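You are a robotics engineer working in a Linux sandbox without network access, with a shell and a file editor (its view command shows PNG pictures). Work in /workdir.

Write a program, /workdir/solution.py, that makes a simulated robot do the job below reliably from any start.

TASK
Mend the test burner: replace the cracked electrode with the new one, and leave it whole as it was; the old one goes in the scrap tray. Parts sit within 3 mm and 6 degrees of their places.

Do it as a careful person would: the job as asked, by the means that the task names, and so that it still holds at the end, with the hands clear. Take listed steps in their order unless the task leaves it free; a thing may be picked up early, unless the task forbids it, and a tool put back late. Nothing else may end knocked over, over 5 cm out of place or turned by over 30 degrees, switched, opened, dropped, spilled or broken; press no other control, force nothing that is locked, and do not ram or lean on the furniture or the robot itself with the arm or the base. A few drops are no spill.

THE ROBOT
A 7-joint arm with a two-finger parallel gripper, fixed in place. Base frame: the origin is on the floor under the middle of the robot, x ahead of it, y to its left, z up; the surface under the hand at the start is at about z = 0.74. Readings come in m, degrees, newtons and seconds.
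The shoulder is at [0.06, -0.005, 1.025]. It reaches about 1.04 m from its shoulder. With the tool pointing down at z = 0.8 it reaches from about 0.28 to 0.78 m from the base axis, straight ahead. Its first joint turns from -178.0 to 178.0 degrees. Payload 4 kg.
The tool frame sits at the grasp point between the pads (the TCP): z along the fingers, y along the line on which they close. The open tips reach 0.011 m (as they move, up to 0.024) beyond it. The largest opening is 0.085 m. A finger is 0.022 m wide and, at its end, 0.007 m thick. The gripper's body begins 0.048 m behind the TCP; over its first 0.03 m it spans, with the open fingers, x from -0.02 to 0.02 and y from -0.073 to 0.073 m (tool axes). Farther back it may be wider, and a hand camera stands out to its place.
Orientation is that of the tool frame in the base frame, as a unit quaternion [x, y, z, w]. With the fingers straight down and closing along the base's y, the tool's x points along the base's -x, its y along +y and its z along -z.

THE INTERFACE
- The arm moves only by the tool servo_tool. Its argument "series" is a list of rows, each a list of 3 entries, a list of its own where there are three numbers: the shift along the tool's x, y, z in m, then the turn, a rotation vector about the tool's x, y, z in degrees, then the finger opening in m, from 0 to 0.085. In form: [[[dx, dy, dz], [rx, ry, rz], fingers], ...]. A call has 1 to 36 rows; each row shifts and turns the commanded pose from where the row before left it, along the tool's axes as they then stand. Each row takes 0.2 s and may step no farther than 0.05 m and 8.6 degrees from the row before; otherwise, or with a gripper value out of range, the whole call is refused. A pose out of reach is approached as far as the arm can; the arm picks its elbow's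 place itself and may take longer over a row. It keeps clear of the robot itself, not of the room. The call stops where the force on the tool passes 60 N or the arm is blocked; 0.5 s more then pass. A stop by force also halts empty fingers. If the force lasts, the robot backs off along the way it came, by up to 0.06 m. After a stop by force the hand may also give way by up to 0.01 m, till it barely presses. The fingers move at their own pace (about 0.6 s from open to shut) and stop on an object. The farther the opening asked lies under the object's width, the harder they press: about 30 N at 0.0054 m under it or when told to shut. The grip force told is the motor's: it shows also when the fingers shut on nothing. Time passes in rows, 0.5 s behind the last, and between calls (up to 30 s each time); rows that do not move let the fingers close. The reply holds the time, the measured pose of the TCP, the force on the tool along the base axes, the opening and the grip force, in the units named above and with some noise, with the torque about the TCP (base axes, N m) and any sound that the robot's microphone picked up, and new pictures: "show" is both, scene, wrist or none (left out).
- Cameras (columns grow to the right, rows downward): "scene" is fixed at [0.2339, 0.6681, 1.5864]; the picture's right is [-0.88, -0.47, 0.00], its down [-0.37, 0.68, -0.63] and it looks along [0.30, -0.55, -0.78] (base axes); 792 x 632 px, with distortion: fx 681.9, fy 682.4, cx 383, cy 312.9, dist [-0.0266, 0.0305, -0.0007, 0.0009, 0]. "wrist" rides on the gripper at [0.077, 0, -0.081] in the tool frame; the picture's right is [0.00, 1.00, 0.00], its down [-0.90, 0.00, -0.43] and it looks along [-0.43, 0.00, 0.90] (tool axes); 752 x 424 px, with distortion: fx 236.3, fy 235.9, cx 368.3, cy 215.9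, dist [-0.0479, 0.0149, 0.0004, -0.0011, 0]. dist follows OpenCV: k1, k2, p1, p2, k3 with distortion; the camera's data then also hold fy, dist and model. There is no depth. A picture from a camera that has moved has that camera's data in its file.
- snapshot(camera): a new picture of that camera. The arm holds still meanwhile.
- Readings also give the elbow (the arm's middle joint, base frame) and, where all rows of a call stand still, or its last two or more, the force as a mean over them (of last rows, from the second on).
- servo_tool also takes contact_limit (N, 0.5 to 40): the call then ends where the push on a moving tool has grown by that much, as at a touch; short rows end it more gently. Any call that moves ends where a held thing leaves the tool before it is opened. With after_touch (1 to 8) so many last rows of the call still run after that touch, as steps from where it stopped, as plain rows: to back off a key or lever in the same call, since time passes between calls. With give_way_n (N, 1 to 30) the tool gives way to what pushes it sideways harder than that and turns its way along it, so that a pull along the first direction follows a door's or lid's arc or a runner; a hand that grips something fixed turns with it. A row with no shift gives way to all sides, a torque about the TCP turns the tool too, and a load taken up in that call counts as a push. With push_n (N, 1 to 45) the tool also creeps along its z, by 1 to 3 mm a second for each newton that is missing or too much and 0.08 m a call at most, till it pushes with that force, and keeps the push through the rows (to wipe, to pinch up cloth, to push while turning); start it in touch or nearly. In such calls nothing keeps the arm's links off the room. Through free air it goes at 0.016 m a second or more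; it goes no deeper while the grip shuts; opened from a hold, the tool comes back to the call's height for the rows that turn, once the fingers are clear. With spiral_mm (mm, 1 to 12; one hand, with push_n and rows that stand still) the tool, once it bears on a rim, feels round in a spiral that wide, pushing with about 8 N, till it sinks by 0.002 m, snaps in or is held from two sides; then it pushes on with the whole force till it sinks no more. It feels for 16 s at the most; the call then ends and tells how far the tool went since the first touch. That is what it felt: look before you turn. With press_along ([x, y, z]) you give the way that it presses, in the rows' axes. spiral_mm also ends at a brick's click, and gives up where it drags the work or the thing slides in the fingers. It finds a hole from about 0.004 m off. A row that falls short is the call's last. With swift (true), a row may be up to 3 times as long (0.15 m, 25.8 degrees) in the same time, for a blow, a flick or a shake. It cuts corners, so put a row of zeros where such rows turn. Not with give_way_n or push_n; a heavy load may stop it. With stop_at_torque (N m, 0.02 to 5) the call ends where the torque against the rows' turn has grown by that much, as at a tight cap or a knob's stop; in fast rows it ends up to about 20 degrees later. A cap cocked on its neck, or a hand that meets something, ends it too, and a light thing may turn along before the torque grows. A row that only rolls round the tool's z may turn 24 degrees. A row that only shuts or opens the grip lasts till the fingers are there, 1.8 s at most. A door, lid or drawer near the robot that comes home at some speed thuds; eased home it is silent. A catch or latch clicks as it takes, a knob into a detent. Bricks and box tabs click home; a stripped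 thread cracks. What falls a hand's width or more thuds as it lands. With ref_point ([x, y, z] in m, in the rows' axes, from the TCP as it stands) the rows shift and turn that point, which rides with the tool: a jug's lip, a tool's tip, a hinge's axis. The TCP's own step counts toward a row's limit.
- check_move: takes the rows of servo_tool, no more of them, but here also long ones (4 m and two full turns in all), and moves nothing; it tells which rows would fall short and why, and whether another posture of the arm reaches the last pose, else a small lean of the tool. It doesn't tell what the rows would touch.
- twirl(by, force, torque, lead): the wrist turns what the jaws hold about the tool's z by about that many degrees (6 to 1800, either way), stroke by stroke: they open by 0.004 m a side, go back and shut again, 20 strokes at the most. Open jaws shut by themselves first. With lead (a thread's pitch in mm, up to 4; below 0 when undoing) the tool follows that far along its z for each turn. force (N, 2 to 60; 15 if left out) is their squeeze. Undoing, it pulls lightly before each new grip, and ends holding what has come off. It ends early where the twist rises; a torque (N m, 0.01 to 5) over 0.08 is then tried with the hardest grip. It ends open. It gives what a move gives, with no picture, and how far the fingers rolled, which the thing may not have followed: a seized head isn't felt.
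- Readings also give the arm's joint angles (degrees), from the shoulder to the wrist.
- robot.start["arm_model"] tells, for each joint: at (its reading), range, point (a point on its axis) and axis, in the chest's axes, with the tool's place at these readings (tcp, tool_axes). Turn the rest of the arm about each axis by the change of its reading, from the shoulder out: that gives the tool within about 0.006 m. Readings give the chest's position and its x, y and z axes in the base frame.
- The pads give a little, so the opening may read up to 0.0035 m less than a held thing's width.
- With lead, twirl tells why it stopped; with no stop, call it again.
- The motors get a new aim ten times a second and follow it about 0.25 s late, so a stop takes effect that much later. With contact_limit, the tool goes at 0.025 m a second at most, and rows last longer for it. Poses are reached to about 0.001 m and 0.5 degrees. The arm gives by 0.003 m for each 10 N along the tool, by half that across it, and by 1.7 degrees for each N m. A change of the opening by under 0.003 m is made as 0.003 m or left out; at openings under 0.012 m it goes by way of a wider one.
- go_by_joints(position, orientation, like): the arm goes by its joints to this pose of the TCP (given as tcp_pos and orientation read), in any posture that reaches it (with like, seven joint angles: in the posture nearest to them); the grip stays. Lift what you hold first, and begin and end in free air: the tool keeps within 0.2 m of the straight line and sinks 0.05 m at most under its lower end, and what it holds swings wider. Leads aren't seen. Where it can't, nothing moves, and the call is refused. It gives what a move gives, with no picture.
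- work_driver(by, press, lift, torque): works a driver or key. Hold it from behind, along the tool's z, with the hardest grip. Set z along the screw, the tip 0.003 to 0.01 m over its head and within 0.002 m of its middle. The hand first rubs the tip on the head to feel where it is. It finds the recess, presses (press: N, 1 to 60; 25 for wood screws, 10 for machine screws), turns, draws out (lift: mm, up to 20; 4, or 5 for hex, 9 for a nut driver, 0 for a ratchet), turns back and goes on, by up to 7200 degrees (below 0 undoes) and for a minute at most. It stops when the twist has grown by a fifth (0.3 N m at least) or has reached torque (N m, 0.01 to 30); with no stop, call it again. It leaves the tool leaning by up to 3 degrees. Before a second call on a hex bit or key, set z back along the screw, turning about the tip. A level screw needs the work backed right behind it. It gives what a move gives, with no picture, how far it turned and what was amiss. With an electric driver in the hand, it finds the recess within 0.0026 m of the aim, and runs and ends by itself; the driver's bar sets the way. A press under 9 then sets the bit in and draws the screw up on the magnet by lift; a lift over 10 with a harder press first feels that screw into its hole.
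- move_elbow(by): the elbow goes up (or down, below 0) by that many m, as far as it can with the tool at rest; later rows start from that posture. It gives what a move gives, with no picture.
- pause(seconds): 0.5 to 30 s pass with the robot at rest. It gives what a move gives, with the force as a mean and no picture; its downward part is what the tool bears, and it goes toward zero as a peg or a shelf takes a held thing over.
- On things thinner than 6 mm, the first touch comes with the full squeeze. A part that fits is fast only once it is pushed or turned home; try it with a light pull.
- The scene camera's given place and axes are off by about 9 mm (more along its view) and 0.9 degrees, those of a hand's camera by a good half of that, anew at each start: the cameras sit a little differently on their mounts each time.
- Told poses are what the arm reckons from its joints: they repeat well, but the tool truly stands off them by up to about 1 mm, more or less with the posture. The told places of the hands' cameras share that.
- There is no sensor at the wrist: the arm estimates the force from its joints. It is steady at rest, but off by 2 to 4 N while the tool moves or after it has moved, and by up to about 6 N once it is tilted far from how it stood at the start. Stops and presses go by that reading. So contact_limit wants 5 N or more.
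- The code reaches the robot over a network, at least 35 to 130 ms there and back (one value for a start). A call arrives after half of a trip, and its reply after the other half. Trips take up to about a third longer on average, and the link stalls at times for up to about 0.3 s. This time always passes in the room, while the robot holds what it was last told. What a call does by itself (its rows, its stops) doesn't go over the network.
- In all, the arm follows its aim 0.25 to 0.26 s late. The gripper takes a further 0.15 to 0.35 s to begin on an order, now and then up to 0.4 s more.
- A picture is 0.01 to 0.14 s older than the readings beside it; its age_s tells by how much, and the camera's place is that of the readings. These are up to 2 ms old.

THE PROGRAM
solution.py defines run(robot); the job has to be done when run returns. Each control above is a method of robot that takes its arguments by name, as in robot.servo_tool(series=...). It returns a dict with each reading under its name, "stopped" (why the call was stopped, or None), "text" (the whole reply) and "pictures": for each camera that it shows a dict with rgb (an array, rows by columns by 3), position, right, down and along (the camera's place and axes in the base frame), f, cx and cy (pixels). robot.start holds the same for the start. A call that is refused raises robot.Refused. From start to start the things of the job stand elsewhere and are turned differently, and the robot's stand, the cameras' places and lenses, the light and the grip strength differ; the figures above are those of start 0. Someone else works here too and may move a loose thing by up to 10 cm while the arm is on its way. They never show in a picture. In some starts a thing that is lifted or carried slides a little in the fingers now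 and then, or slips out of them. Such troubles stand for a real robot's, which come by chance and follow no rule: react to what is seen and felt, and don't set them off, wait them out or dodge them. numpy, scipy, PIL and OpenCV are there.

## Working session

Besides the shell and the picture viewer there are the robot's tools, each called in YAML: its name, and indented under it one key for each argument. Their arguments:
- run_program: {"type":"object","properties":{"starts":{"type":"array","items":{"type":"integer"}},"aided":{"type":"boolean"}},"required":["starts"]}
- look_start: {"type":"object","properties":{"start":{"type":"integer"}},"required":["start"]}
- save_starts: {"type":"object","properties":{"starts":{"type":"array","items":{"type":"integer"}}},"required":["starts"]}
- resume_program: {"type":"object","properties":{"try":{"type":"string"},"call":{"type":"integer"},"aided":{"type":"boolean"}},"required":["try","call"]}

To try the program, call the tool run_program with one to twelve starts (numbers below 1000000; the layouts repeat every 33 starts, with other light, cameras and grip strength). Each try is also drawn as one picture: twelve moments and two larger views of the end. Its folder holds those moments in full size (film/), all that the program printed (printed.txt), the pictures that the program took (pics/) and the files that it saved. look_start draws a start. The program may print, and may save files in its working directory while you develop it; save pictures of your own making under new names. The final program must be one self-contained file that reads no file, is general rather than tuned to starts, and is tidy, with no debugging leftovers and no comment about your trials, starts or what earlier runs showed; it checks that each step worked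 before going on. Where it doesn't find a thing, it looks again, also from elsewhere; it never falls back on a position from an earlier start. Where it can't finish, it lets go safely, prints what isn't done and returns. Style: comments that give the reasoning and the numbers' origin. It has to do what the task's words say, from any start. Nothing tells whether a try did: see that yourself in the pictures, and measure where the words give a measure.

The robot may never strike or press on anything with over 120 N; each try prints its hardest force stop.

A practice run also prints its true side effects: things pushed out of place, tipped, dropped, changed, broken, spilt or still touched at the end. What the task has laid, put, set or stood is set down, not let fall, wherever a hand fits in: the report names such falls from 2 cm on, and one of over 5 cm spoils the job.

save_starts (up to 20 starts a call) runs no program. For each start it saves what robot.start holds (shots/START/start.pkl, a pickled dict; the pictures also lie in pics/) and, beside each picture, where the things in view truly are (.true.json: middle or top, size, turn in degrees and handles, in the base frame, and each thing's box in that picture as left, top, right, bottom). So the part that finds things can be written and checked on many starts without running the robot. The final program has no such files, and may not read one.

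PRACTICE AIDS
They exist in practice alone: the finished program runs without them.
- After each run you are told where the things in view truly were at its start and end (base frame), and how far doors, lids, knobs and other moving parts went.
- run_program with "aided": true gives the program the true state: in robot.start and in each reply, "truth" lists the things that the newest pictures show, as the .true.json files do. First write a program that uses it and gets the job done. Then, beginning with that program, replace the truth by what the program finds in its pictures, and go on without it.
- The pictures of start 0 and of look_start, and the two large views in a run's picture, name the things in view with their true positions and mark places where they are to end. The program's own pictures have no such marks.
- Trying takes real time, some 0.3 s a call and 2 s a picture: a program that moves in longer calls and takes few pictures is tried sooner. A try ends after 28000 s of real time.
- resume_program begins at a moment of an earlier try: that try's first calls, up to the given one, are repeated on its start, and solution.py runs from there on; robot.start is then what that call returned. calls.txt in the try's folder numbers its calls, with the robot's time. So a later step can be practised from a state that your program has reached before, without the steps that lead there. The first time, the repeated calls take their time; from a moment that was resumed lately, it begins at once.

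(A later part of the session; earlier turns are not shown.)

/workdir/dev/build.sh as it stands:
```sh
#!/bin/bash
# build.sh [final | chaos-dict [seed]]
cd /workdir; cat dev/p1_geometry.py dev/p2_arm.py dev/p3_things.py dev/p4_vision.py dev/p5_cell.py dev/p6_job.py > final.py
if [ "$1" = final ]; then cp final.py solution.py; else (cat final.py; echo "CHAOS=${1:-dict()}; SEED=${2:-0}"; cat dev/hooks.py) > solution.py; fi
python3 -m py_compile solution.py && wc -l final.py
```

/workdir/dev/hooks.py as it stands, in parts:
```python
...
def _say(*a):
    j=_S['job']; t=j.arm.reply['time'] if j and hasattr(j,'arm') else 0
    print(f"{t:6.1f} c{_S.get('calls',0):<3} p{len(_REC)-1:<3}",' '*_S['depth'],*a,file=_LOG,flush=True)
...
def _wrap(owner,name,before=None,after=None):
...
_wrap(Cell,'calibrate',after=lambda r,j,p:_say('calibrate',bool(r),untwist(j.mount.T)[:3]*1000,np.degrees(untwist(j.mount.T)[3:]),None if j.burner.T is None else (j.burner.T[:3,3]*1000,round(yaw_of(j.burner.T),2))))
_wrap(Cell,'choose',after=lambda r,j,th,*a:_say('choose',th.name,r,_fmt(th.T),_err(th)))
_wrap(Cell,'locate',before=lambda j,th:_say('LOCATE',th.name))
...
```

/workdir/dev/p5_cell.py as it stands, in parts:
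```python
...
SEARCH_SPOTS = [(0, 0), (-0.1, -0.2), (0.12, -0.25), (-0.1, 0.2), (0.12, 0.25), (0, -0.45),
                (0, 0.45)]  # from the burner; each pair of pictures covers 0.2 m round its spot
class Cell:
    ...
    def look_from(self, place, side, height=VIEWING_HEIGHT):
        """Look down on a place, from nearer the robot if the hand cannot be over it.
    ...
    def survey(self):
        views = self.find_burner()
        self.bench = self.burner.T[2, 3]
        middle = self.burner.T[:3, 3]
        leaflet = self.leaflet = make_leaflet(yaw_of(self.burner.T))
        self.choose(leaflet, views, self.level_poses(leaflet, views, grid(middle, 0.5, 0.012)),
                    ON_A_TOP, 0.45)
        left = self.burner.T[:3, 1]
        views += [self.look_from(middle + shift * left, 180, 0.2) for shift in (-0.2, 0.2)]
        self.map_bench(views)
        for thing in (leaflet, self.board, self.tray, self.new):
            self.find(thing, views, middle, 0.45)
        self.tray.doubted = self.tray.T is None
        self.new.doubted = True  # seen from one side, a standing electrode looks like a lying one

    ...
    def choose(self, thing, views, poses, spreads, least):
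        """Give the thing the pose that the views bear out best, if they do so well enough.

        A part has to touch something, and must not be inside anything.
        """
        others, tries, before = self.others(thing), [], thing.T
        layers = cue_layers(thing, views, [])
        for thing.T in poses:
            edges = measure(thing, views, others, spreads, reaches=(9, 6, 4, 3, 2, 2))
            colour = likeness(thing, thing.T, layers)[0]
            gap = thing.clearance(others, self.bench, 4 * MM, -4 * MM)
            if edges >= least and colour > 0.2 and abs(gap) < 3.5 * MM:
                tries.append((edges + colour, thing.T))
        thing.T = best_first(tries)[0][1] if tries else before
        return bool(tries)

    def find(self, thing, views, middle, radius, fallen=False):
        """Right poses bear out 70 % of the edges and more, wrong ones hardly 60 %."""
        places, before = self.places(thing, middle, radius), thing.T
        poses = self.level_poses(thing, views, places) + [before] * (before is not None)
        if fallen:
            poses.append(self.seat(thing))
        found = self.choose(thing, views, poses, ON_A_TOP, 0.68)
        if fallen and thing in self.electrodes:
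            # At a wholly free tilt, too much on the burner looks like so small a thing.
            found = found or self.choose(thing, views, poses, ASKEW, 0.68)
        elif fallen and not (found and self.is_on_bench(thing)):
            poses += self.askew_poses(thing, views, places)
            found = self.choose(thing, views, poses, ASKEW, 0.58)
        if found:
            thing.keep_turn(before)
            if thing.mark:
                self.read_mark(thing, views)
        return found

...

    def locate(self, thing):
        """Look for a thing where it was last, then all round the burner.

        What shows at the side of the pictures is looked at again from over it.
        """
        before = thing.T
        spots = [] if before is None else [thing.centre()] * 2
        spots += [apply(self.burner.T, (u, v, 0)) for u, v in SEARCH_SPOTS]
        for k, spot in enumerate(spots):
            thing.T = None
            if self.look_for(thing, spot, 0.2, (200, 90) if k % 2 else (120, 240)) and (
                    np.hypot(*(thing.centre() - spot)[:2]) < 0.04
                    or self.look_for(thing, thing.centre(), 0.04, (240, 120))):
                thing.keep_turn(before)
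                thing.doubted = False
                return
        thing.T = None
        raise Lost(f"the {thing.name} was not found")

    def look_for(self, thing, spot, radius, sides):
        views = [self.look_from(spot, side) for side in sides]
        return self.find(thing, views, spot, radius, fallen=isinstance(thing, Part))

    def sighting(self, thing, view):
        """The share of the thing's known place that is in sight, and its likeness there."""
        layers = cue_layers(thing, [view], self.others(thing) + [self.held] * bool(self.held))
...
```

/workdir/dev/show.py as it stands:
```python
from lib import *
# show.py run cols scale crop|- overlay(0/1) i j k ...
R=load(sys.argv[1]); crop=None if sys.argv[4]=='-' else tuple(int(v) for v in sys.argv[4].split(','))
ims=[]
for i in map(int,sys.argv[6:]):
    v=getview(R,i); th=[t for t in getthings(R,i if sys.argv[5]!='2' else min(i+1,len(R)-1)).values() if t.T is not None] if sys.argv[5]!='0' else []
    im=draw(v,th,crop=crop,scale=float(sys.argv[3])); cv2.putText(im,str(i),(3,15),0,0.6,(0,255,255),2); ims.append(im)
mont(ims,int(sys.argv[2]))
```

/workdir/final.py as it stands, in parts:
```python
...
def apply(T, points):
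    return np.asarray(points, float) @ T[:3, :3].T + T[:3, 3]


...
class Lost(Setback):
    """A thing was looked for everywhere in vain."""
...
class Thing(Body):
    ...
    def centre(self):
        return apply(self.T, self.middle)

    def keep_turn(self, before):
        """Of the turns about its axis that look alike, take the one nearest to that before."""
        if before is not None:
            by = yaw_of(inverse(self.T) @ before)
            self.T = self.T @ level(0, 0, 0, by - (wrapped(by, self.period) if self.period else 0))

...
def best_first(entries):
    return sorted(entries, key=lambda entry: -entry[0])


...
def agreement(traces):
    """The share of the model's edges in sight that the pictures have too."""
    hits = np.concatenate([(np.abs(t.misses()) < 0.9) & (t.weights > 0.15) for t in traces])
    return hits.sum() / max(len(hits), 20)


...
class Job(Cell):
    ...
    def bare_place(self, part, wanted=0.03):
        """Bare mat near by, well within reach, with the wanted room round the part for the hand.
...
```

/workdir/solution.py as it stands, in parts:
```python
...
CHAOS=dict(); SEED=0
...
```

```bash
cd /workdir; cp final.py dev/pre_050.py; python3 - <<'E'
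p='dev/p5_cell.py'; s=open(p).read()
def sub(a,b):
    global s
    assert s.count(a)==1,a
    s=s.replace(a,b)
sub("""        views += [self.look_from(middle + shift * left, 180, 0.2) for shift in (-0.2, 0.2)]
""","""        views += [self.look_from(middle + shift * left, side, 0.2)
                  for shift, side in ((-0.2, 250), (-0.2, 130), (0.2, 110), (0.2, 230))]
""")
sub("""        \"\"\"Give the thing the pose that the views bear out best, if they do so well enough.

        A part has to touch something, and must not be inside anything.
        \"\"\"
""","""        \"\"\"Give the thing the pose that the views bear out best; returns its agreement.

        A part has to touch something, and must not be inside anything.  If no
        pose agrees well enough, the thing stays as it was, and the result is 0.
        \"\"\"
""")
sub("""                tries.append((edges + colour, thing.T))
        thing.T = best_first(tries)[0][1] if tries else before
        return bool(tries)
""","""                tries.append((edges + colour, thing.T, edges))
        _, thing.T, edges = best_first(tries + [(0, before, 0)])[0]
        return edges
""")
sub("""        \"\"\"Right poses bear out 70 % of the edges and more, wrong ones hardly 60 %.\"\"\"
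""","""        \"\"\"Right poses bear out 70 % of the edges and more, wrong ones seldom over 60 %.\"\"\"
""")
a=s.index("    def locate(self, thing):"); b=s.index("    def look_for(")
s=s[:a]+'''    def locate(self, thing):
        """Look for a thing where it was last, then all round the burner.

        What shows at the side of the pictures is looked at again from over it.
        In the wide search a look-alike may turn up first (the spare socket has
        up to 80 % of an electrode's edges), so only a sure find ends it early.
        """
        before, finds = thing.T, []
        near = [] if before is None else [thing.centre()] * 2
        wide = [apply(self.burner.T, (u, v, 0)) for u, v in SEARCH_SPOTS]
        for k, spot in enumerate(near + wide):
            thing.T = None
            score = self.look_for(thing, spot, 0.2, (200, 90) if k % 2 else (120, 240))
            if score and np.hypot(*(thing.centre() - spot)[:2]) > 0.04:
                score = self.look_for(thing, thing.centre(), 0.04, (240, 120))
            finds.append((score, thing.T if score else None))
            if score > (0 if k < len(near) else 0.85):
                break
        thing.T = best_first(finds)[0][1]
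        if thing.T is None:
            raise Lost(f"the {thing.name} was not found")
        thing.keep_turn(before)
        thing.doubted = False

'''+s[b:]
open(p,'w').write(s)
p='dev/hooks.py'; s=open(p).read()
sub("_say('choose',th.name,r,","_say('choose',th.name,bool(r),")
open(p,'w').write(s)
E
grep -n "found\b" dev/p5_cell.py | head -30; dev/build.sh
```

```text
184:        raise Lost("the burner was not found")
200:            found = candidates(whole, layers, grid(place, 0.07, 0.004), rests)
201:            if not found or found[0][0] < 0.45:
203:            trace, T = self.trace_burner(views[-1], found[0][1], parts)
286:        found = []
289:            found += candidates(thing, layers, places[places[:, 2] == height], thing.rests)
290:        return [T for score, T in best_first(found)[:12] if score > 0.25]
300:        found = [climb(thing, layers, T)
302:        return [T for score, T in found if score > 0.25]
327:        found = self.choose(thing, views, poses, ON_A_TOP, 0.68)
330:            found = found or self.choose(thing, views, poses, ASKEW, 0.68)
331:        elif fallen and not (found and self.is_on_bench(thing)):
333:            found = self.choose(thing, views, poses, ASKEW, 0.58)
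334:        if found:
338:        return found
364:            raise Lost(f"the {thing.name} was not found")
381:        A thing that is needed now is found anew in any case.  For a part, one view is not enough.
1818 final.py
```

```bash
cd /workdir; cat >> dev/hooks.py <<'E'
if CHAOS.get('blind'):
    _wrap(Cell,'survey',after=lambda r,j:setattr(j.new,'T',None))
if CHAOS.get('stop'):
    def _halt(self,part,goals):
        _say('bare places',[ (self.bare_place(p)-self.burner.T[:3,3]).round(3) for p in (self.support,self.cap)])
        raise Lost('stop')
    Job.transfer=_halt
E
dev/build.sh "dict(blind=1,stop=1)"
```

```text
1818 final.py
```

run_program:
  starts: [175,76,9,20,0,74]
  aided: true

```text
start 175: the program ran to its end; ended at 176 s after 51 calls; force stops 0; side effects: none; picture: runs/050_start175/film.png
truly, at the start (base frame, m): new electrode middle [0.769, 0.376, 0.759], turned -62.0 degrees; flame crown middle [0.439, 0.439, 0.789], turned -135.0 degrees; enamel cap middle [0.438, 0.438, 0.807], turned -45.0 degrees; pan support middle [0.438, 0.438, 0.801], turned -45.0 degrees; cracked electrode middle [0.416, 0.416, 0.792], turned -45.0 degrees; scrap tray top [0.262, 0.686, 0.746], turned -45.0 degrees
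truly, at the end (base frame, m): new electrode middle [0.769, 0.376, 0.759], turned -62.0 degrees; flame crown middle [0.439, 0.439, 0.789], turned -135.0 degrees; enamel cap middle [0.438, 0.438, 0.807], turned -45.0 degrees; pan support middle [0.438, 0.438, 0.801], turned -45.0 degrees; cracked electrode middle [0.416, 0.416, 0.792], turned -45.0 degrees; scrap tray top [0.262, 0.686, 0.746], turned -45.0 degrees; electrode board middle [0.615, 0.332, 0.749], turned -45.0 degrees; supply pack middle [0.983, 0.375, 0.77], turned -52.0 degrees; leaflet middle [0.595, 0.685, 0.873], turned -38.0 degrees
Stopped, since stop. Not done: the cracked electrode is not in the scrap tray; the new electrode is not on the burner.

start 76: the program ran to its end; ended at 231 s after 67 calls; force stops 0; side effects: none; picture: runs/050_start76/film.png
truly, at the start (base frame, m): new electrode middle [0.769, 0.376, 0.759], turned -62.0 degrees; flame crown middle [0.439, 0.438, 0.789], turned -135.0 degrees; enamel cap middle [0.438, 0.438, 0.807], turned -45.0 degrees; pan support middle [0.438, 0.438, 0.801], turned -45.0 degrees; cracked electrode middle [0.417, 0.416, 0.792], turned -45.0 degrees; scrap tray top [0.262, 0.686, 0.746], turned -45.0 degrees; electrode board middle [0.615, 0.332, 0.749], turned -45.0 degrees
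truly, at the end (base frame, m): new electrode middle [0.769, 0.376, 0.759], turned -62.0 degrees; flame crown middle [0.439, 0.438, 0.789], turned -135.0 degrees; enamel cap middle [0.438, 0.438, 0.807], turned -45.0 degrees; pan support middle [0.438, 0.438, 0.801], turned -45.0 degrees; scrap tray top [0.262, 0.686, 0.746], turned -45.0 degrees; scrap tray middle [0.262, 0.686, 0.757], turned -45.0 degrees
Stopped, since stop. Not done: the cracked electrode is not in the scrap tray; the new electrode is not on the burner.

start 9: the program ran to its end; ended at 145 s after 39 calls; force stops 0; side effects: none; picture: runs/050_start9/film.png
truly, at the start (base frame, m): new electrode middle [0.571, 0.345, 0.759], turned -94.0 degrees; flame crown middle [0.333, 0.545, 0.789], turned -135.0 degrees; enamel cap middle [0.332, 0.544, 0.807], turned -45.0 degrees; pan support middle [0.332, 0.544, 0.801], turned -45.0 degrees; cracked electrode middle [0.311, 0.522, 0.792], turned -45.0 degrees; scrap tray top [0.156, 0.792, 0.746], turned -45.0 degrees
truly, at the end (base frame, m): new electrode middle [0.571, 0.345, 0.759], turned -94.0 degrees; flame crown middle [0.333, 0.545, 0.789], turned -135.0 degrees; enamel cap middle [0.332, 0.544, 0.807], turned -45.0 degrees; pan support middle [0.332, 0.544, 0.801], turned -45.0 degrees; cracked electrode middle [0.311, 0.522, 0.792], turned -45.0 degrees; scrap tray top [0.156, 0.792, 0.746], turned -45.0 degrees; electrode board middle [0.509, 0.438, 0.749], turned -45.0 degrees; leaflet middle [0.588, 0.628, 0.873], turned -42.0 degrees; supply pack middle [0.877, 0.481, 0.77], turned -52.0 degrees
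Stopped, since stop. Not done: the cracked electrode is not in the scrap tray; the new electrode is not on the burner.

start 20: the program ran to its end; ended at 168 s after 47 calls; force stops 0; side effects: none; picture: runs/050_start20/film.png
truly, at the start (base frame, m): new electrode middle [0.636, 0.376, 0.759], turned 84.0 degrees; flame crown middle [0.368, 0.438, 0.789], turned -135.0 degrees; enamel cap middle [0.368, 0.438, 0.807], turned -45.0 degrees; pan support middle [0.368, 0.438, 0.801], turned -45.0 degrees; cracked electrode middle [0.346, 0.416, 0.792], turned -45.0 degrees; scrap tray top [0.191, 0.686, 0.746], turned -45.0 degrees; electrode board middle [0.545, 0.332, 0.749], turned -45.0 degrees; leaflet middle [0.653, 0.554, 0.873], turned -45.0 degrees
truly, at the end (base frame, m): new electrode middle [0.636, 0.376, 0.759], turned 84.0 degrees; flame crown middle [0.368, 0.438, 0.789], turned -135.0 degrees; enamel cap middle [0.368, 0.438, 0.807], turned -45.0 degrees; pan support middle [0.368, 0.438, 0.801], turned -45.0 degrees; cracked electrode middle [0.346, 0.416, 0.792], turned -45.0 degrees; scrap tray top [0.191, 0.686, 0.746], turned -45.0 degrees; electrode board middle [0.545, 0.332, 0.749], turned -45.0 degrees; leaflet middle [0.653, 0.554, 0.873], turned -45.0 degrees; supply pack middle [0.912, 0.375, 0.77], turned -52.0 degrees
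Stopped, since stop. Not done: the cracked electrode is not in the scrap tray; the new electrode is not on the burner.

start 0: the program ran to its end; ended at 149 s after 39 calls; force stops 0; side effects: none; picture: runs/050_start0/film.png
truly, at the start (base frame, m): new electrode middle [0.46, -0.109, 0.759], turned 10.0 degrees; flame crown middle [0.52, 0.15, 0.789], turned 180.0 degrees; enamel cap middle [0.52, 0.15, 0.807], turned -90.0 degrees; pan support middle [0.52, 0.15, 0.801], turned -90.0 degrees; cracked electrode middle [0.489, 0.15, 0.792], turned -90.0 degrees; scrap tray top [0.57, 0.45, 0.746], turned -90.0 degrees; electrode board middle [0.57, -0.05, 0.749], turned -90.0 degrees
truly, at the end (base frame, m): new electrode middle [0.46, -0.109, 0.759], turned 10.0 degrees; flame crown middle [0.52, 0.15, 0.789], turned 180.0 degrees; enamel cap middle [0.52, 0.15, 0.807], turned -90.0 degrees; pan support middle [0.52, 0.15, 0.801], turned -90.0 degrees; cracked electrode middle [0.489, 0.15, 0.792], turned -90.0 degrees; scrap tray top [0.57, 0.45, 0.746], turned -90.0 degrees; electrode board middle [0.57, -0.05, 0.749], turned -90.0 degrees
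Stopped, since stop. Not done: the cracked electrode is not in the scrap tray; the new electrode is not on the burner.

start 74: the program ran to its end; ended at 131 s after 35 calls; force stops 0; side effects: none; picture: runs/050_start74/film.png
truly, at the start (base frame, m): new electrode middle [0.656, -0.034, 0.767], turned -37.0 degrees; flame crown middle [0.62, 0.05, 0.789], turned 180.0 degrees; enamel cap middle [0.62, 0.05, 0.807], turned -90.0 degrees; pan support middle [0.62, 0.05, 0.801], turned -90.0 degrees; cracked electrode middle [0.589, 0.05, 0.792], turned -90.0 degrees; scrap tray top [0.67, 0.35, 0.746], turned -90.0 degrees; electrode board middle [0.67, -0.15, 0.749], turned -90.0 degrees
truly, at the end (base frame, m): new electrode middle [0.656, -0.034, 0.767], turned -37.0 degrees; flame crown middle [0.62, 0.05, 0.789], turned 180.0 degrees; enamel cap middle [0.62, 0.05, 0.807], turned -90.0 degrees; pan support middle [0.62, 0.05, 0.801], turned -90.0 degrees; cracked electrode middle [0.589, 0.05, 0.792], turned -90.0 degrees; scrap tray top [0.67, 0.35, 0.746], turned -90.0 degrees; electrode board middle [0.67, -0.15, 0.749], turned -90.0 degrees; leaflet middle [0.867, 0.025, 0.873], turned -102.0 degrees; scrap tray middle [0.67, 0.35, 0.757], turned -90.0 degrees
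Stopped, since stop. Not done: the cracked electrode is not in the scrap tray; the new electrode is not on the burner.
```

```bash
cd /workdir; cat > dev/finds.py <<'E'
import glob,re,sys
for f in sorted(glob.glob(f'/workdir/runs/{sys.argv[1]}*/log.txt')):
    print('##',f.split('/')[3]); ms=[]
    for l in open(f):
        m=re.search(r'measure (.*?) \[(.*?)\] (\d\.\d\d) (uvz=\[.*?\])',l)
        if m: ms.append(m.groups()); continue
        m=re.search(r'choose (.*?) (True|False) (uvz=\[.*?\]|None)(.*ERR=\[(.*?)\])?',l)
        if m:
            s=[x for x in ms if x[0]==m[1] and (x[3]==m[3] or m[2]=='False')]
            e=[float(v) for v in re.findall(r'-?\d+\.?\d*',m[5] or '')]
            print(f"   {m[1]} {m[2]} n={len(s[-1][1].split(',')) if s else 0} {max([x[2] for x in s],default='')} err={round(sum(v*v for v in e)**.5) if e and 'leaf' not in m[1] else ''}",end=';'); ms=[]
        elif re.search('LOCATE|SETB|bare|TEXT|MISS|END',l): print('\n',l.strip()[:160])
E
python3 dev/finds.py 050; cd dev; python3 show.py 050_start175 2 0.8 - 1 5 6 7 8
```

```text
## 050_start0
   leaflet True n=5 0.99 err=;   leaflet True n=9 0.93 err=;   spare socket True n=9 0.90 err=;   scrap tray True n=9 0.81 err=1;   new electrode True n=9 0.77 err=1;
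 71.8 c24  p8     LOCATE new electrode
   new electrode False n=2 0.60 err=;   new electrode False n=2 0.51 err=;   new electrode True n=2 1.00 err=1;
 137.4 c34  p12      MISS 1.8 {'step': 0.04, 'opening': None} [-0.8, 0.5, -1.8]
   new electrode True n=2 0.97 err=1;
 143.6 c37  p14    bare places [array([-0.14,  0.16,  0.  ]), array([-0.04,  0.16,  0.  ])]

 143.6 c37  p14    SETBACK work stop

 148.9 c39  p14   END cpu=89
## 050_start175
   leaflet True n=5 0.96 err=;   leaflet True n=9 0.81 err=;   spare socket True n=9 0.96 err=;   scrap tray True n=9 0.79 err=2;   new electrode True n=9 0.83 err=1;
 69.5 c24  p8     LOCATE new electrode
   new electrode True n=2 0.83 err=190;   new electrode False n=2 0.56 err=190;   new electrode False n=2 0.82 err=190;   new electrode True n=2 0.75 err=274;   new electrode False n=0  err=274;   new electrode False n=2 0.54 err=274;   new electrode True n=2 0.91 err=1;   new electrode True n=2 0.89 err=1;
 170.7 c49  p20    bare places [array([ 0.  , -0.21,  0.  ]), array([-0.11,  0.11,  0.  ])]

 170.7 c49  p20    SETBACK work stop

 175.9 c51  p20   END cpu=99
## 050_start20
   leaflet True n=5 0.92 err=;   leaflet True n=9 0.84 err=;   spare socket True n=9 0.92 err=;   scrap tray True n=9 0.95 err=1;   new electrode True n=9 0.84 err=1;
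 70.2 c24  p8     LOCATE new electrode
   new electrode False n=2 0.53 err=;   new electrode True n=2 0.69 err=297;   new electrode False n=2 0.57 err=297;   new electrode False n=2 0.61 err=297;   new electrode True n=2 0.75 err=223;   new electrode False n=0  err=223;   new electrode False n=2 0.52 err=223;   new electrode True n=2 0.94 err=1;
 161.5 c45  p18    bare places [array([-0.21,  0.  ,  0.  ]), array([-0.11,  0.11,  0.  ])]

 161.5 c45  p18    SETBACK work stop

 168.3 c47  p18   END cpu=100
## 050_start74
   leaflet True n=5 0.92 err=;   leaflet True n=9 0.84 err=;   spare socket True n=9 0.92 err=;   scrap tray True n=9 0.87 err=1;   new electrode True n=9 0.97 err=1;
 70.9 c24  p8     LOCATE new electrode
   new electrode True n=2 0.93 err=1;   new electrode True n=2 1.00 err=1;
 126.3 c33  p12    bare places [array([-0.15, -0.15,  0.  ]), array([-0.04,  0.16,  0.  ])]

 126.3 c33  p12    SETBACK work stop

 131.3 c35  p12   END cpu=91
## 050_start76
   leaflet True n=5 0.99 err=;   leaflet True n=9 0.86 err=;   spare socket True n=9 0.89 err=;   scrap tray True n=9 0.87 err=1;   new electrode True n=9 0.78 err=2;
 71.2 c24  p8     LOCATE new electrode
   new electrode True n=2 0.75 err=189;   new electrode False n=2 0.58 err=189;   new electrode True n=2 0.79 err=163;   new electrode False n=2 0.66 err=;   new electrode True n=2 0.70 err=267;   new electrode False n=2 0.53 err=267;   new electrode False n=2 0.55 err=267;   new electrode True n=2 0.89 err=1;   new electrode True n=2 0.74 err=1;   new electrode False n=2 0.59 err=;   new electrode False n=2 0.64 err=;   new electrode False n=2 0.57 err=;   new electrode False n=2 0.56 err=;   new electrode False n=0  err=;   new electrode False n=0  err=;   new electrode False n=0  err=;   new electrode False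 n=0  err=;
 226.0 c65  p28    bare places [array([ 0.01, -0.21,  0.  ]), array([-0.11,  0.11,  0.  ])]

 226.0 c65  p28    SETBACK work stop

 230.6 c67  p28   END cpu=108
## 050_start9
   leaflet True n=5 0.90 err=;   leaflet True n=9 0.84 err=;   spare socket True n=9 0.90 err=;   scrap tray True n=9 0.88 err=1;   new electrode True n=9 0.83 err=2;
 70.2 c24  p8     LOCATE new electrode
   new electrode False n=2 0.57 err=;   new electrode False n=2 0.53 err=;   new electrode True n=2 0.83 err=1;   new electrode True n=2 0.97 err=1;
 139.2 c37  p14    bare places [array([-0.22,  0.02,  0.  ]), array([-0.14,  0.08,  0.  ])]

 139.2 c37  p14    SETBACK work stop

 144.6 c39  p14   END cpu=90
```

View /workdir/pics/z.png

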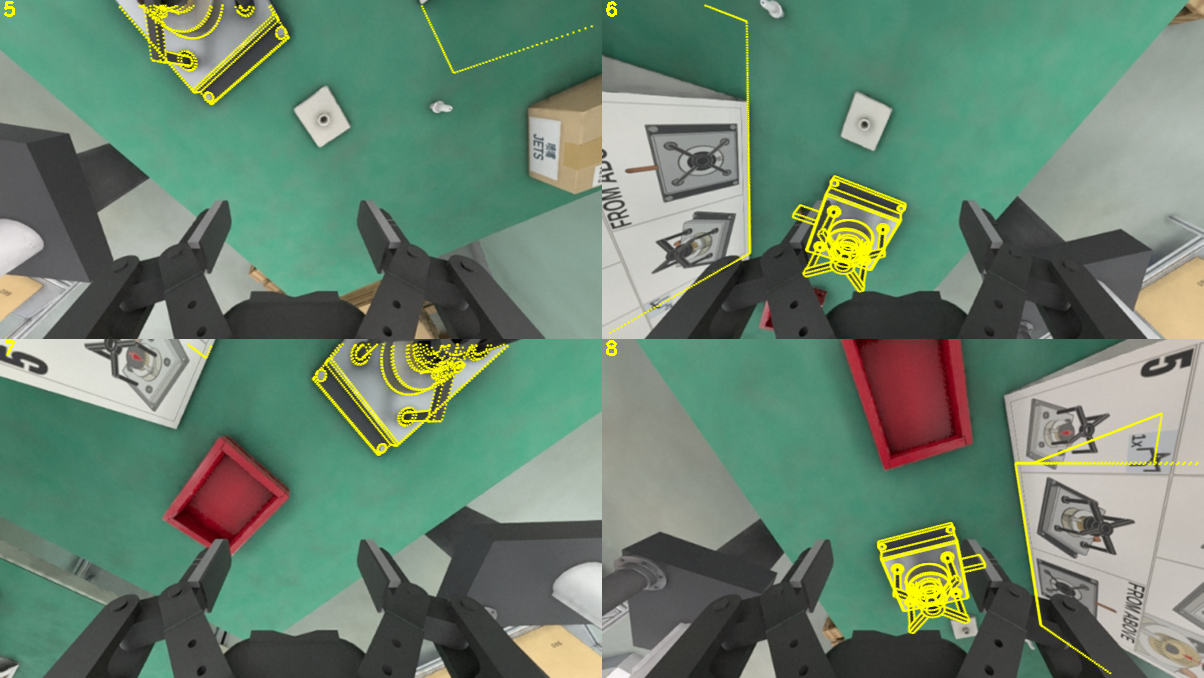

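```bash
cd /workdir; grep -h "choose leaflet" runs/050_*/log.txt | cut -c1-200; grep "measure leaflet" runs/050_start175/log.txt | tail -14 | cut -c1-200; cd dev; python3 show.py 050_start175 2 0.8 - 2 8 9 10 11
```

```text
  39.9 c16  p4      choose leaflet True uvz=[187.06 134.43   0.96] yaw=-10.9 tilt=0.4  ERR=[1.87 0.16 0.84] true yaw=-101.0 tilt=0
  71.8 c24  p8      choose leaflet True uvz=[186.27 134.73   2.16] yaw=-10.8 tilt=0.7  ERR=[1.93 0.2  1.41] true yaw=-101.0 tilt=0
  38.4 c16  p4      choose leaflet True uvz=[205.18 -42.96  -0.04] yaw=6.6 tilt=0.0  ERR=[ 76.95 -58.81  -0.02] true yaw=-38.0 tilt=0
  69.5 c24  p8      choose leaflet True uvz=[193.35  52.73   0.89] yaw=6.7 tilt=0.3  ERR=[1.32 1.37 0.4 ] true yaw=-38.0 tilt=0
  38.2 c16  p4      choose leaflet True uvz=[ 190.79 -119.44    1.05] yaw=0.1 tilt=0.5  ERR=[0.3  2.47 0.67] true yaw=-45.0 tilt=0
  70.2 c24  p8      choose leaflet True uvz=[ 190.95 -119.37    1.  ] yaw=0.1 tilt=0.5  ERR=[0.21 2.64 0.68] true yaw=-45.0 tilt=0
  39.2 c16  p4      choose leaflet True uvz=[156.84  -5.1    1.08] yaw=-12.4 tilt=0.4  ERR=[ 2.79 -2.25  0.56] true yaw=-102.0 tilt=0
  70.9 c24  p8      choose leaflet True uvz=[156.62  -4.95   1.53] yaw=-12.4 tilt=0.6  ERR=[ 2.98 -1.86  0.76] true yaw=-102.0 tilt=0
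  39.3 c16  p4      choose leaflet True uvz=[200.75 -11.17   0.25] yaw=6.5 tilt=0.1  ERR=[ 52.   -38.88   1.04] true yaw=-38.0 tilt=0
  71.2 c24  p8      choose leaflet True uvz=[193.36  52.98   0.34] yaw=6.3 tilt=0.2  ERR=[1.46 1.21 1.05] true yaw=-38.0 tilt=0
  38.0 c16  p4      choose leaflet True uvz=[ 147.4  -125.37    0.83] yaw=2.7 tilt=0.4  ERR=[1.35 2.42 0.44] true yaw=-42.0 tilt=0
  70.2 c24  p8      choose leaflet True uvz=[ 147.05 -125.55    1.5 ] yaw=2.6 tilt=1.2  ERR=[ 2.33  3.57 -0.23] true yaw=-42.0 tilt=0
  38.4 c16  p4       measure leaflet [0, 1, 2, 3, 4] 0.78 uvz=[187.76 106.16   0.17] yaw=6.7 tilt=0.1 moved=[8.68 5.01 0.08]   ERR=[-40.5   34.66   0.11] true yaw=-38.0 tilt=0
  38.4 c16  p4       measure leaflet [0, 1, 2, 3, 4] 0.77 uvz=[187.76 106.16   0.17] yaw=6.6 tilt=0.1 moved=[8.68 5.   0.08]   ERR=[-40.49  34.64   0.11] true yaw=-38.0 tilt=0
  38.4 c16  p4       measure leaflet [0, 1, 2, 3, 4] 0.77 uvz=[186.69 116.06   0.11] yaw=6.7 tilt=0.1 moved=[-11.05  -0.81   0.05]   ERR=[-48.22  40.83   0.08] true yaw=-38.0 tilt=0
  69.5 c24  p8       measure leaflet [0, 1, 2, 3, 4, 5, 6, 7, 8] 0.81 uvz=[193.34  52.75   0.91] yaw=6.7 tilt=0.3 moved=[ 2.5  -4.21  0.34]   ERR=[1.33 1.43 0.38] true yaw=-38.0 tilt=0
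  69.5 c24  p8       measure leaflet [0, 1, 2, 3, 4, 5, 6, 7, 8] 0.54 uvz=[194.72  56.11  -0.65] yaw=5.8 tilt=0.6 moved=[ 0.49 -1.84 -0.39]   ERR=[-0.69  3.8  -0.36] true yaw=-38.0 tilt=0
  69.5 c24  p8       measure leaflet [0, 1, 2, 3, 4, 5, 6, 7, 8] 0.75 uvz=[192.6   60.65   0.62] yaw=6.7 tilt=0.2 moved=[8.13 0.64 0.3 ]   ERR=[-5.04  6.28  0.33] true yaw=-38.0 tilt=0
  69.5 c24  p8       measure leaflet [0, 1, 2, 3, 4, 5, 6, 7, 8] 0.70 uvz=[196.61  26.92   0.65] yaw=6.8 tilt=0.3 moved=[-1.04  3.7   0.17]   ERR=[ 21.78 -14.66   0.2 ] true yaw=-38.0 tilt=0
  69.5 c24  p8       measure leaflet [0, 1, 2, 3, 4, 5, 6, 7, 8] 0.69 uvz=[197.2   22.9    0.48] yaw=6.8 tilt=0.2 moved=[2.13 0.93 0.23]   ERR=[ 24.96 -17.43   0.26] true yaw=-38.0 tilt=0
  69.5 c24  p8       measure leaflet [0, 1, 2, 3, 4, 5, 6, 7, 8] 0.81 uvz=[193.35  52.73   0.89] yaw=6.7 tilt=0.3 moved=[2.49 7.73 0.37]   ERR=[1.32 1.37 0.4 ] true yaw=-38.0 tilt=0
  69.5 c24  p8       measure leaflet [0, 1, 2, 3, 4, 5, 6, 7, 8] 0.70 uvz=[197.04  23.72   0.55] yaw=6.8 tilt=0.2 moved=[1.49 1.46 0.24]   ERR=[ 24.32 -16.89   0.27] true yaw=-38.0 tilt=0
  69.5 c24  p8       measure leaflet [0, 1, 2, 3, 4, 5, 6, 7, 8] 0.86 uvz=[194.75  42.93   0.6 ] yaw=6.9 tilt=0.3 moved=[-1.63  1.22  0.41]   ERR=[ 9.19 -5.14  0.44] true yaw=-38.0 tilt=0
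  69.5 c24  p8       measure leaflet [0, 1, 2, 3, 4, 5, 6, 7, 8] 0.51 uvz=[ 214.3  -120.12    0.28] yaw=6.8 tilt=0.2 moved=[-4.93 -4.45  0.12]   ERR=[ 137.89 -106.81    0.15] true yaw=-38.0 tilt=0
  69.5 c24  p8       measure leaflet [0, 1, 2, 3, 4, 5, 6, 7, 8] 0.86 uvz=[194.63  43.82   0.58] yaw=6.7 tilt=0.3 moved=[-2.56  2.28  0.19]   ERR=[ 8.27 -4.08  0.23] true yaw=-38.0 tilt=0
  69.5 c24  p8       measure leaflet [0, 1, 2, 3, 4, 5, 6, 7, 8] 0.64 uvz=[204.27 -36.87   0.53] yaw=6.9 tilt=0.3 moved=[-4.66  4.18  0.16]   ERR=[ 72.29 -54.63   0.14] true yaw=-38.0 tilt=0
```

View /workdir/pics/z.png

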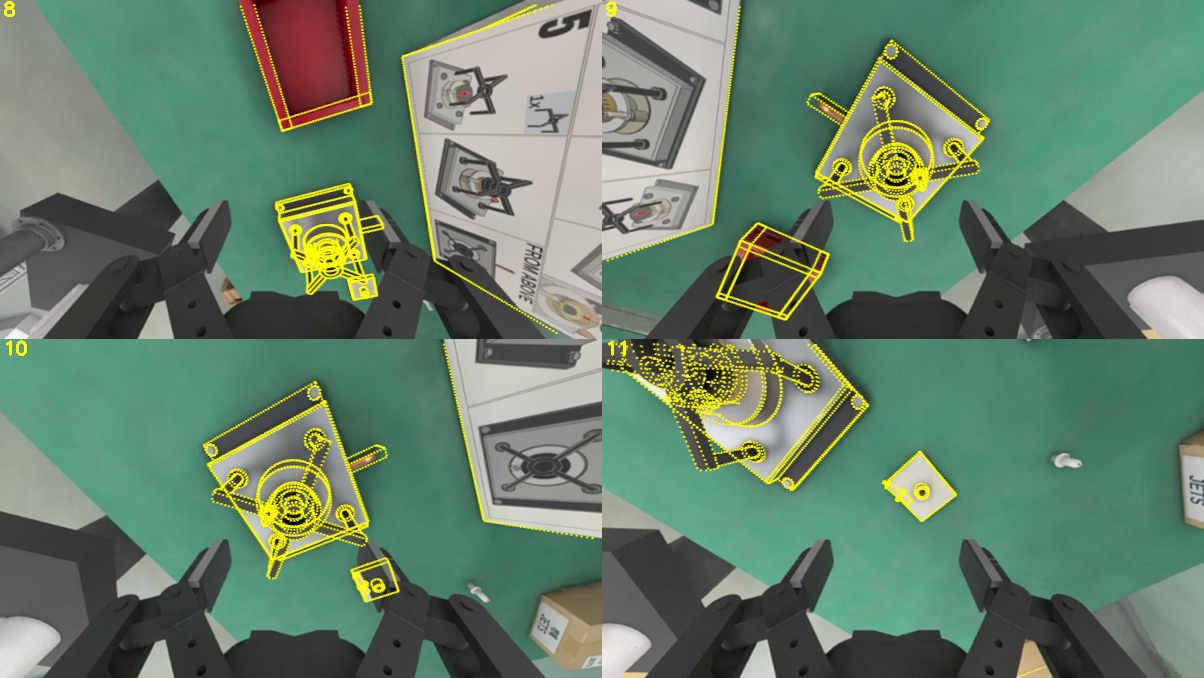

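```bash
cd /workdir; dev/build.sh final; awk 'length>100{print FILENAME": "FNR}' solution.py; grep -n "CHAOS\|pickle\|open(\|truth" solution.py; python3 -m pyflakes solution.py 2>&1 | head; cp solution.py dev/cand_051.py
```

```text
1818 final.py
python3.13: No module named pyflakes
```

run_program:
  starts: [198,199,200,201,202,203,204,205,206,207,208,209]

```text
start 198: the program ran to its end; ended at 465 s after 205 calls; force stops 0; side effects: none; picture: runs/051_start198/film.png
truly, at the start (base frame, m): new electrode middle [0.46, -0.109, 0.759], turned 10.0 degrees; flame crown middle [0.52, 0.15, 0.789], turned 180.0 degrees; enamel cap middle [0.52, 0.15, 0.807], turned -90.0 degrees; pan support middle [0.52, 0.15, 0.801], turned -90.0 degrees; cracked electrode middle [0.489, 0.15, 0.792], turned -90.0 degrees; scrap tray top [0.57, 0.45, 0.746], turned -90.0 degrees; scrap tray middle [0.57, 0.45, 0.757], turned -90.0 degrees; leaflet middle [0.798, 0.268, 0.873], turned -101.0 degrees
truly, at the end (base frame, m): new electrode middle [0.489, 0.15, 0.792], turned 10.0 degrees; flame crown middle [0.52, 0.15, 0.789], turned 178.0 degrees; enamel cap middle [0.52, 0.149, 0.807], turned -90.0 degrees; pan support middle [0.52, 0.149, 0.801], turned -90.0 degrees; cracked electrode middle [0.57, 0.451, 0.765], turned -70.0 degrees; scrap tray top [0.57, 0.45, 0.746], turned -90.0 degrees; electrode board middle [0.57, -0.05, 0.749], turned -90.0 degrees; leaflet middle [0.798, 0.268, 0.873], turned -101.0 degrees; scrap tray middle [0.57, 0.45, 0.757], turned -90.0 degrees
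The burner is whole again with the new electrode; the old one is in the scrap tray.

start 199: the program ran to its end; ended at 493 s after 221 calls; force stops 0; side effects: none; picture: runs/051_start199/film.png
truly, at the start (base frame, m): new electrode middle [0.487, 0.45, 0.759], turned 65.0 degrees; flame crown middle [0.333, 0.474, 0.789], turned -135.0 degrees; enamel cap middle [0.332, 0.474, 0.807], turned -45.0 degrees; pan support middle [0.332, 0.474, 0.801], turned -45.0 degrees; cracked electrode middle [0.311, 0.452, 0.792], turned -45.0 degrees; scrap tray top [0.156, 0.721, 0.746], turned -45.0 degrees
truly, at the end (base frame, m): new electrode middle [0.31, 0.452, 0.792], turned 57.0 degrees; flame crown middle [0.332, 0.474, 0.789], turned -137.0 degrees; enamel cap middle [0.332, 0.473, 0.807], turned -43.0 degrees; pan support middle [0.332, 0.475, 0.801], turned -45.0 degrees; cracked electrode middle [0.156, 0.722, 0.765], turned -65.0 degrees; scrap tray top [0.156, 0.721, 0.746], turned -45.0 degrees; leaflet middle [0.46, 0.704, 0.873], turned -53.0 degrees; electrode board middle [0.509, 0.368, 0.749], turned -45.0 degrees; scrap tray middle [0.156, 0.721, 0.757], turned -45.0 degrees
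Trying again: the arm was stopped: stopped in row 1: the held thing left the tool; the commanded pose is now the measured one.
The burner is whole again with the new electrode; the old one is in the scrap tray.

start 200: the program ran to its end; ended at 459 s after 204 calls; force stops 0; side effects: none; picture: runs/051_start200/film.png
truly, at the start (base frame, m): new electrode middle [0.526, 0.464, 0.759], turned -70.0 degrees; flame crown middle [0.368, 0.438, 0.789], turned -135.0 degrees; enamel cap middle [0.368, 0.438, 0.807], turned -45.0 degrees; pan support middle [0.368, 0.438, 0.801], turned -45.0 degrees; cracked electrode middle [0.346, 0.416, 0.792], turned -45.0 degrees; scrap tray top [0.191, 0.686, 0.746], turned -45.0 degrees; electrode board middle [0.545, 0.332, 0.749], turned -45.0 degrees
truly, at the end (base frame, m): new electrode middle [0.346, 0.417, 0.792], turned -75.0 degrees; flame crown middle [0.367, 0.439, 0.789], turned -135.0 degrees; enamel cap middle [0.367, 0.439, 0.807], turned -46.0 degrees; pan support middle [0.368, 0.438, 0.801], turned -45.0 degrees; cracked electrode middle [0.19, 0.686, 0.765], turned -85.0 degrees; scrap tray top [0.191, 0.686, 0.746], turned -45.0 degrees; electrode board middle [0.545, 0.332, 0.749], turned -45.0 degrees; leaflet middle [0.641, 0.585, 0.873], turned -34.0 degrees; scrap tray middle [0.191, 0.686, 0.757], turned -45.0 degrees
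The burner is whole again with the new electrode; the old one is in the scrap tray.

start 201: the program ran to its end; ended at 479 s after 207 calls; force stops 0; side effects: none; picture: runs/051_start201/film.png
truly, at the start (base frame, m): new electrode middle [0.566, 0.219, 0.759], turned -61.0 degrees; flame crown middle [0.403, 0.403, 0.789], turned -135.0 degrees; enamel cap middle [0.403, 0.403, 0.807], turned -45.0 degrees; pan support middle [0.403, 0.403, 0.801], turned -45.0 degrees; cracked electrode middle [0.381, 0.381, 0.792], turned -45.0 degrees; scrap tray top [0.226, 0.65, 0.746], turned -45.0 degrees; scrap tray middle [0.226, 0.65, 0.757], turned -45.0 degrees; electrode board middle [0.58, 0.297, 0.749], turned -45.0 degrees; leaflet middle [0.54, 0.664, 0.873], turned -33.0 degrees
truly, at the end (base frame, m): new electrode middle [0.382, 0.381, 0.792], turned -48.0 degrees; flame crown middle [0.404, 0.403, 0.789], turned -135.0 degrees; enamel cap middle [0.404, 0.403, 0.807], turned -45.0 degrees; pan support middle [0.403, 0.404, 0.801], turned -45.0 degrees; cracked electrode middle [0.225, 0.651, 0.765], turned -45.0 degrees; scrap tray top [0.226, 0.651, 0.746], turned -45.0 degrees; electrode board middle [0.58, 0.297, 0.749], turned -45.0 degrees; leaflet middle [0.54, 0.664, 0.873], turned -33.0 degrees; scrap tray middle [0.226, 0.651, 0.757], turned -45.0 degrees
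The burner is whole again with the new electrode; the old one is in the scrap tray.

start 202: the program ran to its end; ended at 474 s after 204 calls; force stops 0; side effects: none; picture: runs/051_start202/film.png
truly, at the start (base frame, m): new electrode middle [0.471, 0.262, 0.759], turned -141.0 degrees; flame crown middle [0.403, 0.403, 0.789], turned -135.0 degrees; enamel cap middle [0.403, 0.403, 0.807], turned -45.0 degrees; pan support middle [0.403, 0.403, 0.801], turned -45.0 degrees; cracked electrode middle [0.381, 0.381, 0.792], turned -45.0 degrees; scrap tray top [0.226, 0.65, 0.746], turned -45.0 degrees; electrode board middle [0.58, 0.297, 0.749], turned -45.0 degrees
truly, at the end (base frame, m): new electrode middle [0.381, 0.381, 0.792], turned -136.0 degrees; flame crown middle [0.403, 0.403, 0.789], turned -136.0 degrees; enamel cap middle [0.403, 0.402, 0.807], turned -45.0 degrees; pan support middle [0.403, 0.403, 0.801], turned -45.0 degrees; cracked electrode middle [0.225, 0.652, 0.765], turned -45.0 degrees; scrap tray top [0.226, 0.651, 0.746], turned -45.0 degrees; leaflet middle [0.645, 0.527, 0.873], turned -38.0 degrees; electrode board middle [0.58, 0.297, 0.749], turned -45.0 degrees; scrap tray middle [0.226, 0.651, 0.757], turned -45.0 degrees
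The burner is whole again with the new electrode; the old one is in the scrap tray.

start 203: the program ran to its end; ended at 472 s after 204 calls; force stops 0; side effects: none; picture: runs/051_start203/film.png
truly, at the start (base frame, m): new electrode middle [0.536, 0.36, 0.759], turned 140.0 degrees; flame crown middle [0.439, 0.438, 0.789], turned -135.0 degrees; enamel cap middle [0.438, 0.438, 0.807], turned -45.0 degrees; pan support middle [0.438, 0.438, 0.801], turned -45.0 degrees; cracked electrode middle [0.417, 0.416, 0.792], turned -45.0 degrees; scrap tray top [0.262, 0.686, 0.746], turned -45.0 degrees; electrode board middle [0.615, 0.332, 0.749], turned -45.0 degrees
truly, at the end (base frame, m): new electrode middle [0.417, 0.416, 0.792], turned 144.0 degrees; flame crown middle [0.439, 0.438, 0.789], turned -136.0 degrees; enamel cap middle [0.439, 0.438, 0.807], turned -45.0 degrees; pan support middle [0.439, 0.438, 0.801], turned -45.0 degrees; cracked electrode middle [0.262, 0.687, 0.765], turned -5.0 degrees; scrap tray top [0.262, 0.686, 0.746], turned -45.0 degrees; electrode board middle [0.615, 0.332, 0.749], turned -45.0 degrees; leaflet middle [0.688, 0.566, 0.873], turned -40.0 degrees; scrap tray middle [0.262, 0.686, 0.757], turned -45.0 degrees
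The burner is whole again with the new electrode; the old one is in the scrap tray.

start 204: the program ran to its end; ended at 470 s after 204 calls; force stops 0; side effects: none; picture: runs/051_start204/film.png
truly, at the start (base frame, m): new electrode middle [0.263, 0.435, 0.759], turned -120.0 degrees; flame crown middle [0.368, 0.438, 0.789], turned -135.0 degrees; enamel cap middle [0.368, 0.438, 0.807], turned -45.0 degrees; pan support middle [0.368, 0.438, 0.801], turned -45.0 degrees; cracked electrode middle [0.346, 0.416, 0.792], turned -45.0 degrees; scrap tray top [0.191, 0.686, 0.746], turned -45.0 degrees; scrap tray middle [0.191, 0.686, 0.757], turned -45.0 degrees
truly, at the end (base frame, m): new electrode middle [0.345, 0.416, 0.792], turned -120.0 degrees; flame crown middle [0.367, 0.438, 0.789], turned -136.0 degrees; enamel cap middle [0.367, 0.438, 0.807], turned -45.0 degrees; pan support middle [0.369, 0.438, 0.801], turned -45.0 degrees; cracked electrode middle [0.19, 0.686, 0.765], turned 15.0 degrees; scrap tray top [0.191, 0.686, 0.746], turned -45.0 degrees; electrode board middle [0.545, 0.332, 0.749], turned -45.0 degrees; leaflet middle [0.52, 0.673, 0.873], turned -34.0 degrees; scrap tray middle [0.191, 0.686, 0.757], turned -45.0 degrees
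The burner is whole again with the new electrode; the old one is in the scrap tray.

start 205: the program ran to its end; ended at 470 s after 205 calls; force stops 0; side effects: none; picture: runs/051_start205/film.png
truly, at the start (base frame, m): new electrode middle [0.459, 0.527, 0.759], turned 128.0 degrees; flame crown middle [0.368, 0.509, 0.789], turned -135.0 degrees; enamel cap middle [0.368, 0.509, 0.807], turned -45.0 degrees; pan support middle [0.368, 0.509, 0.801], turned -45.0 degrees; cracked electrode middle [0.346, 0.487, 0.792], turned -45.0 degrees; scrap tray top [0.191, 0.757, 0.746], turned -45.0 degrees; electrode board middle [0.545, 0.403, 0.749], turned -45.0 degrees
truly, at the end (base frame, m): new electrode middle [0.346, 0.488, 0.792], turned 128.0 degrees; flame crown middle [0.368, 0.509, 0.789], turned -137.0 degrees; enamel cap middle [0.368, 0.509, 0.807], turned -45.0 degrees; pan support middle [0.368, 0.51, 0.801], turned -45.0 degrees; cracked electrode middle [0.191, 0.757, 0.765], turned 35.0 degrees; scrap tray top [0.191, 0.757, 0.746], turned -45.0 degrees; leaflet middle [0.603, 0.652, 0.873], turned -42.0 degrees; electrode board middle [0.545, 0.403, 0.749], turned -45.0 degrees; scrap tray middle [0.191, 0.757, 0.757], turned -45.0 degrees
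The burner is whole again with the new electrode; the old one is in the scrap tray.

start 206: the program ran to its end; ended at 464 s after 203 calls; force stops 0; side effects: none; picture: runs/051_start206/film.png
truly, at the start (base frame, m): new electrode middle [0.656, -0.034, 0.767], turned -37.0 degrees; flame crown middle [0.62, 0.05, 0.789], turned 180.0 degrees; enamel cap middle [0.62, 0.05, 0.807], turned -90.0 degrees; pan support middle [0.62, 0.05, 0.801], turned -90.0 degrees; cracked electrode middle [0.589, 0.05, 0.792], turned -90.0 degrees; scrap tray top [0.67, 0.35, 0.746], turned -90.0 degrees
truly, at the end (base frame, m): new electrode middle [0.589, 0.05, 0.792], turned -34.0 degrees; flame crown middle [0.62, 0.05, 0.789], turned -180.0 degrees; enamel cap middle [0.62, 0.051, 0.807], turned -93.0 degrees; pan support middle [0.621, 0.05, 0.801], turned -90.0 degrees; cracked electrode middle [0.67, 0.351, 0.765], turned -90.0 degrees; scrap tray top [0.67, 0.35, 0.746], turned -90.0 degrees; leaflet middle [0.867, 0.025, 0.873], turned -102.0 degrees; electrode board middle [0.67, -0.15, 0.749], turned -90.0 degrees; scrap tray middle [0.67, 0.35, 0.757], turned -90.0 degrees
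The burner is whole again with the new electrode; the old one is in the scrap tray.

start 207: the program ran to its end; ended at 464 s after 203 calls; force stops 0; side effects: none; picture: runs/051_start207/film.png
truly, at the start (base frame, m): new electrode middle [0.571, 0.345, 0.759], turned -94.0 degrees; flame crown middle [0.332, 0.545, 0.789], turned -135.0 degrees; enamel cap middle [0.332, 0.544, 0.807], turned -45.0 degrees; pan support middle [0.332, 0.544, 0.801], turned -45.0 degrees; cracked electrode middle [0.31, 0.523, 0.792], turned -45.0 degrees; scrap tray top [0.156, 0.792, 0.746], turned -45.0 degrees; electrode board middle [0.509, 0.438, 0.749], turned -45.0 degrees
truly, at the end (base frame, m): new electrode middle [0.311, 0.523, 0.792], turned -93.0 degrees; flame crown middle [0.332, 0.544, 0.789], turned -136.0 degrees; enamel cap middle [0.332, 0.544, 0.807], turned -45.0 degrees; pan support middle [0.333, 0.545, 0.801], turned -45.0 degrees; cracked electrode middle [0.156, 0.795, 0.765], turned -85.0 degrees; scrap tray top [0.156, 0.792, 0.746], turned -45.0 degrees; leaflet middle [0.588, 0.629, 0.873], turned -42.0 degrees; electrode board middle [0.509, 0.438, 0.749], turned -45.0 degrees; scrap tray middle [0.156, 0.792, 0.757], turned -45.0 degrees
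The burner is whole again with the new electrode; the old one is in the scrap tray.

start 208: the program ran to its end; ended at 478 s after 206 calls; force stops 0; side effects: none; picture: runs/051_start208/film.png
truly, at the start (base frame, m): new electrode middle [0.769, 0.376, 0.759], turned -62.0 degrees; flame crown middle [0.439, 0.438, 0.789], turned -135.0 degrees; enamel cap middle [0.438, 0.438, 0.807], turned -45.0 degrees; pan support middle [0.438, 0.438, 0.801], turned -45.0 degrees; cracked electrode middle [0.417, 0.416, 0.792], turned -45.0 degrees; scrap tray top [0.262, 0.686, 0.746], turned -45.0 degrees
truly, at the end (base frame, m): new electrode middle [0.417, 0.417, 0.792], turned -117.0 degrees; flame crown middle [0.439, 0.438, 0.789], turned -136.0 degrees; enamel cap middle [0.439, 0.438, 0.807], turned -45.0 degrees; pan support middle [0.439, 0.438, 0.801], turned -45.0 degrees; cracked electrode middle [0.26, 0.686, 0.765], turned -45.0 degrees; scrap tray top [0.262, 0.686, 0.746], turned -45.0 degrees; electrode board middle [0.615, 0.332, 0.749], turned -45.0 degrees; leaflet middle [0.595, 0.685, 0.873], turned -38.0 degrees; scrap tray middle [0.262, 0.686, 0.757], turned -45.0 degrees
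The burner is whole again with the new electrode; the old one is in the scrap tray.

start 209: the program ran to its end; ended at 505 s after 210 calls; force stops 0; side effects: none; picture: runs/051_start209/film.png
truly, at the start (base frame, m): new electrode middle [0.685, 0.349, 0.759], turned 11.0 degrees; flame crown middle [0.439, 0.439, 0.789], turned -135.0 degrees; enamel cap middle [0.438, 0.438, 0.807], turned -45.0 degrees; pan support middle [0.438, 0.438, 0.801], turned -45.0 degrees; cracked electrode middle [0.416, 0.416, 0.792], turned -45.0 degrees; scrap tray top [0.262, 0.686, 0.746], turned -45.0 degrees; electrode board middle [0.615, 0.332, 0.749], turned -45.0 degrees
truly, at the end (base frame, m): new electrode middle [0.417, 0.417, 0.792], turned 12.0 degrees; flame crown middle [0.438, 0.438, 0.789], turned -138.0 degrees; enamel cap middle [0.437, 0.438, 0.807], turned -45.0 degrees; pan support middle [0.438, 0.439, 0.801], turned -45.0 degrees; cracked electrode middle [0.261, 0.688, 0.765], turned -5.0 degrees; scrap tray top [0.262, 0.686, 0.746], turned -45.0 degrees; electrode board middle [0.615, 0.332, 0.749], turned -45.0 degrees; leaflet middle [0.709, 0.588, 0.873], turned -39.0 degrees; scrap tray middle [0.262, 0.686, 0.757], turned -45.0 degrees
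The burner is whole again with the new electrode; the old one is in the scrap tray.
```

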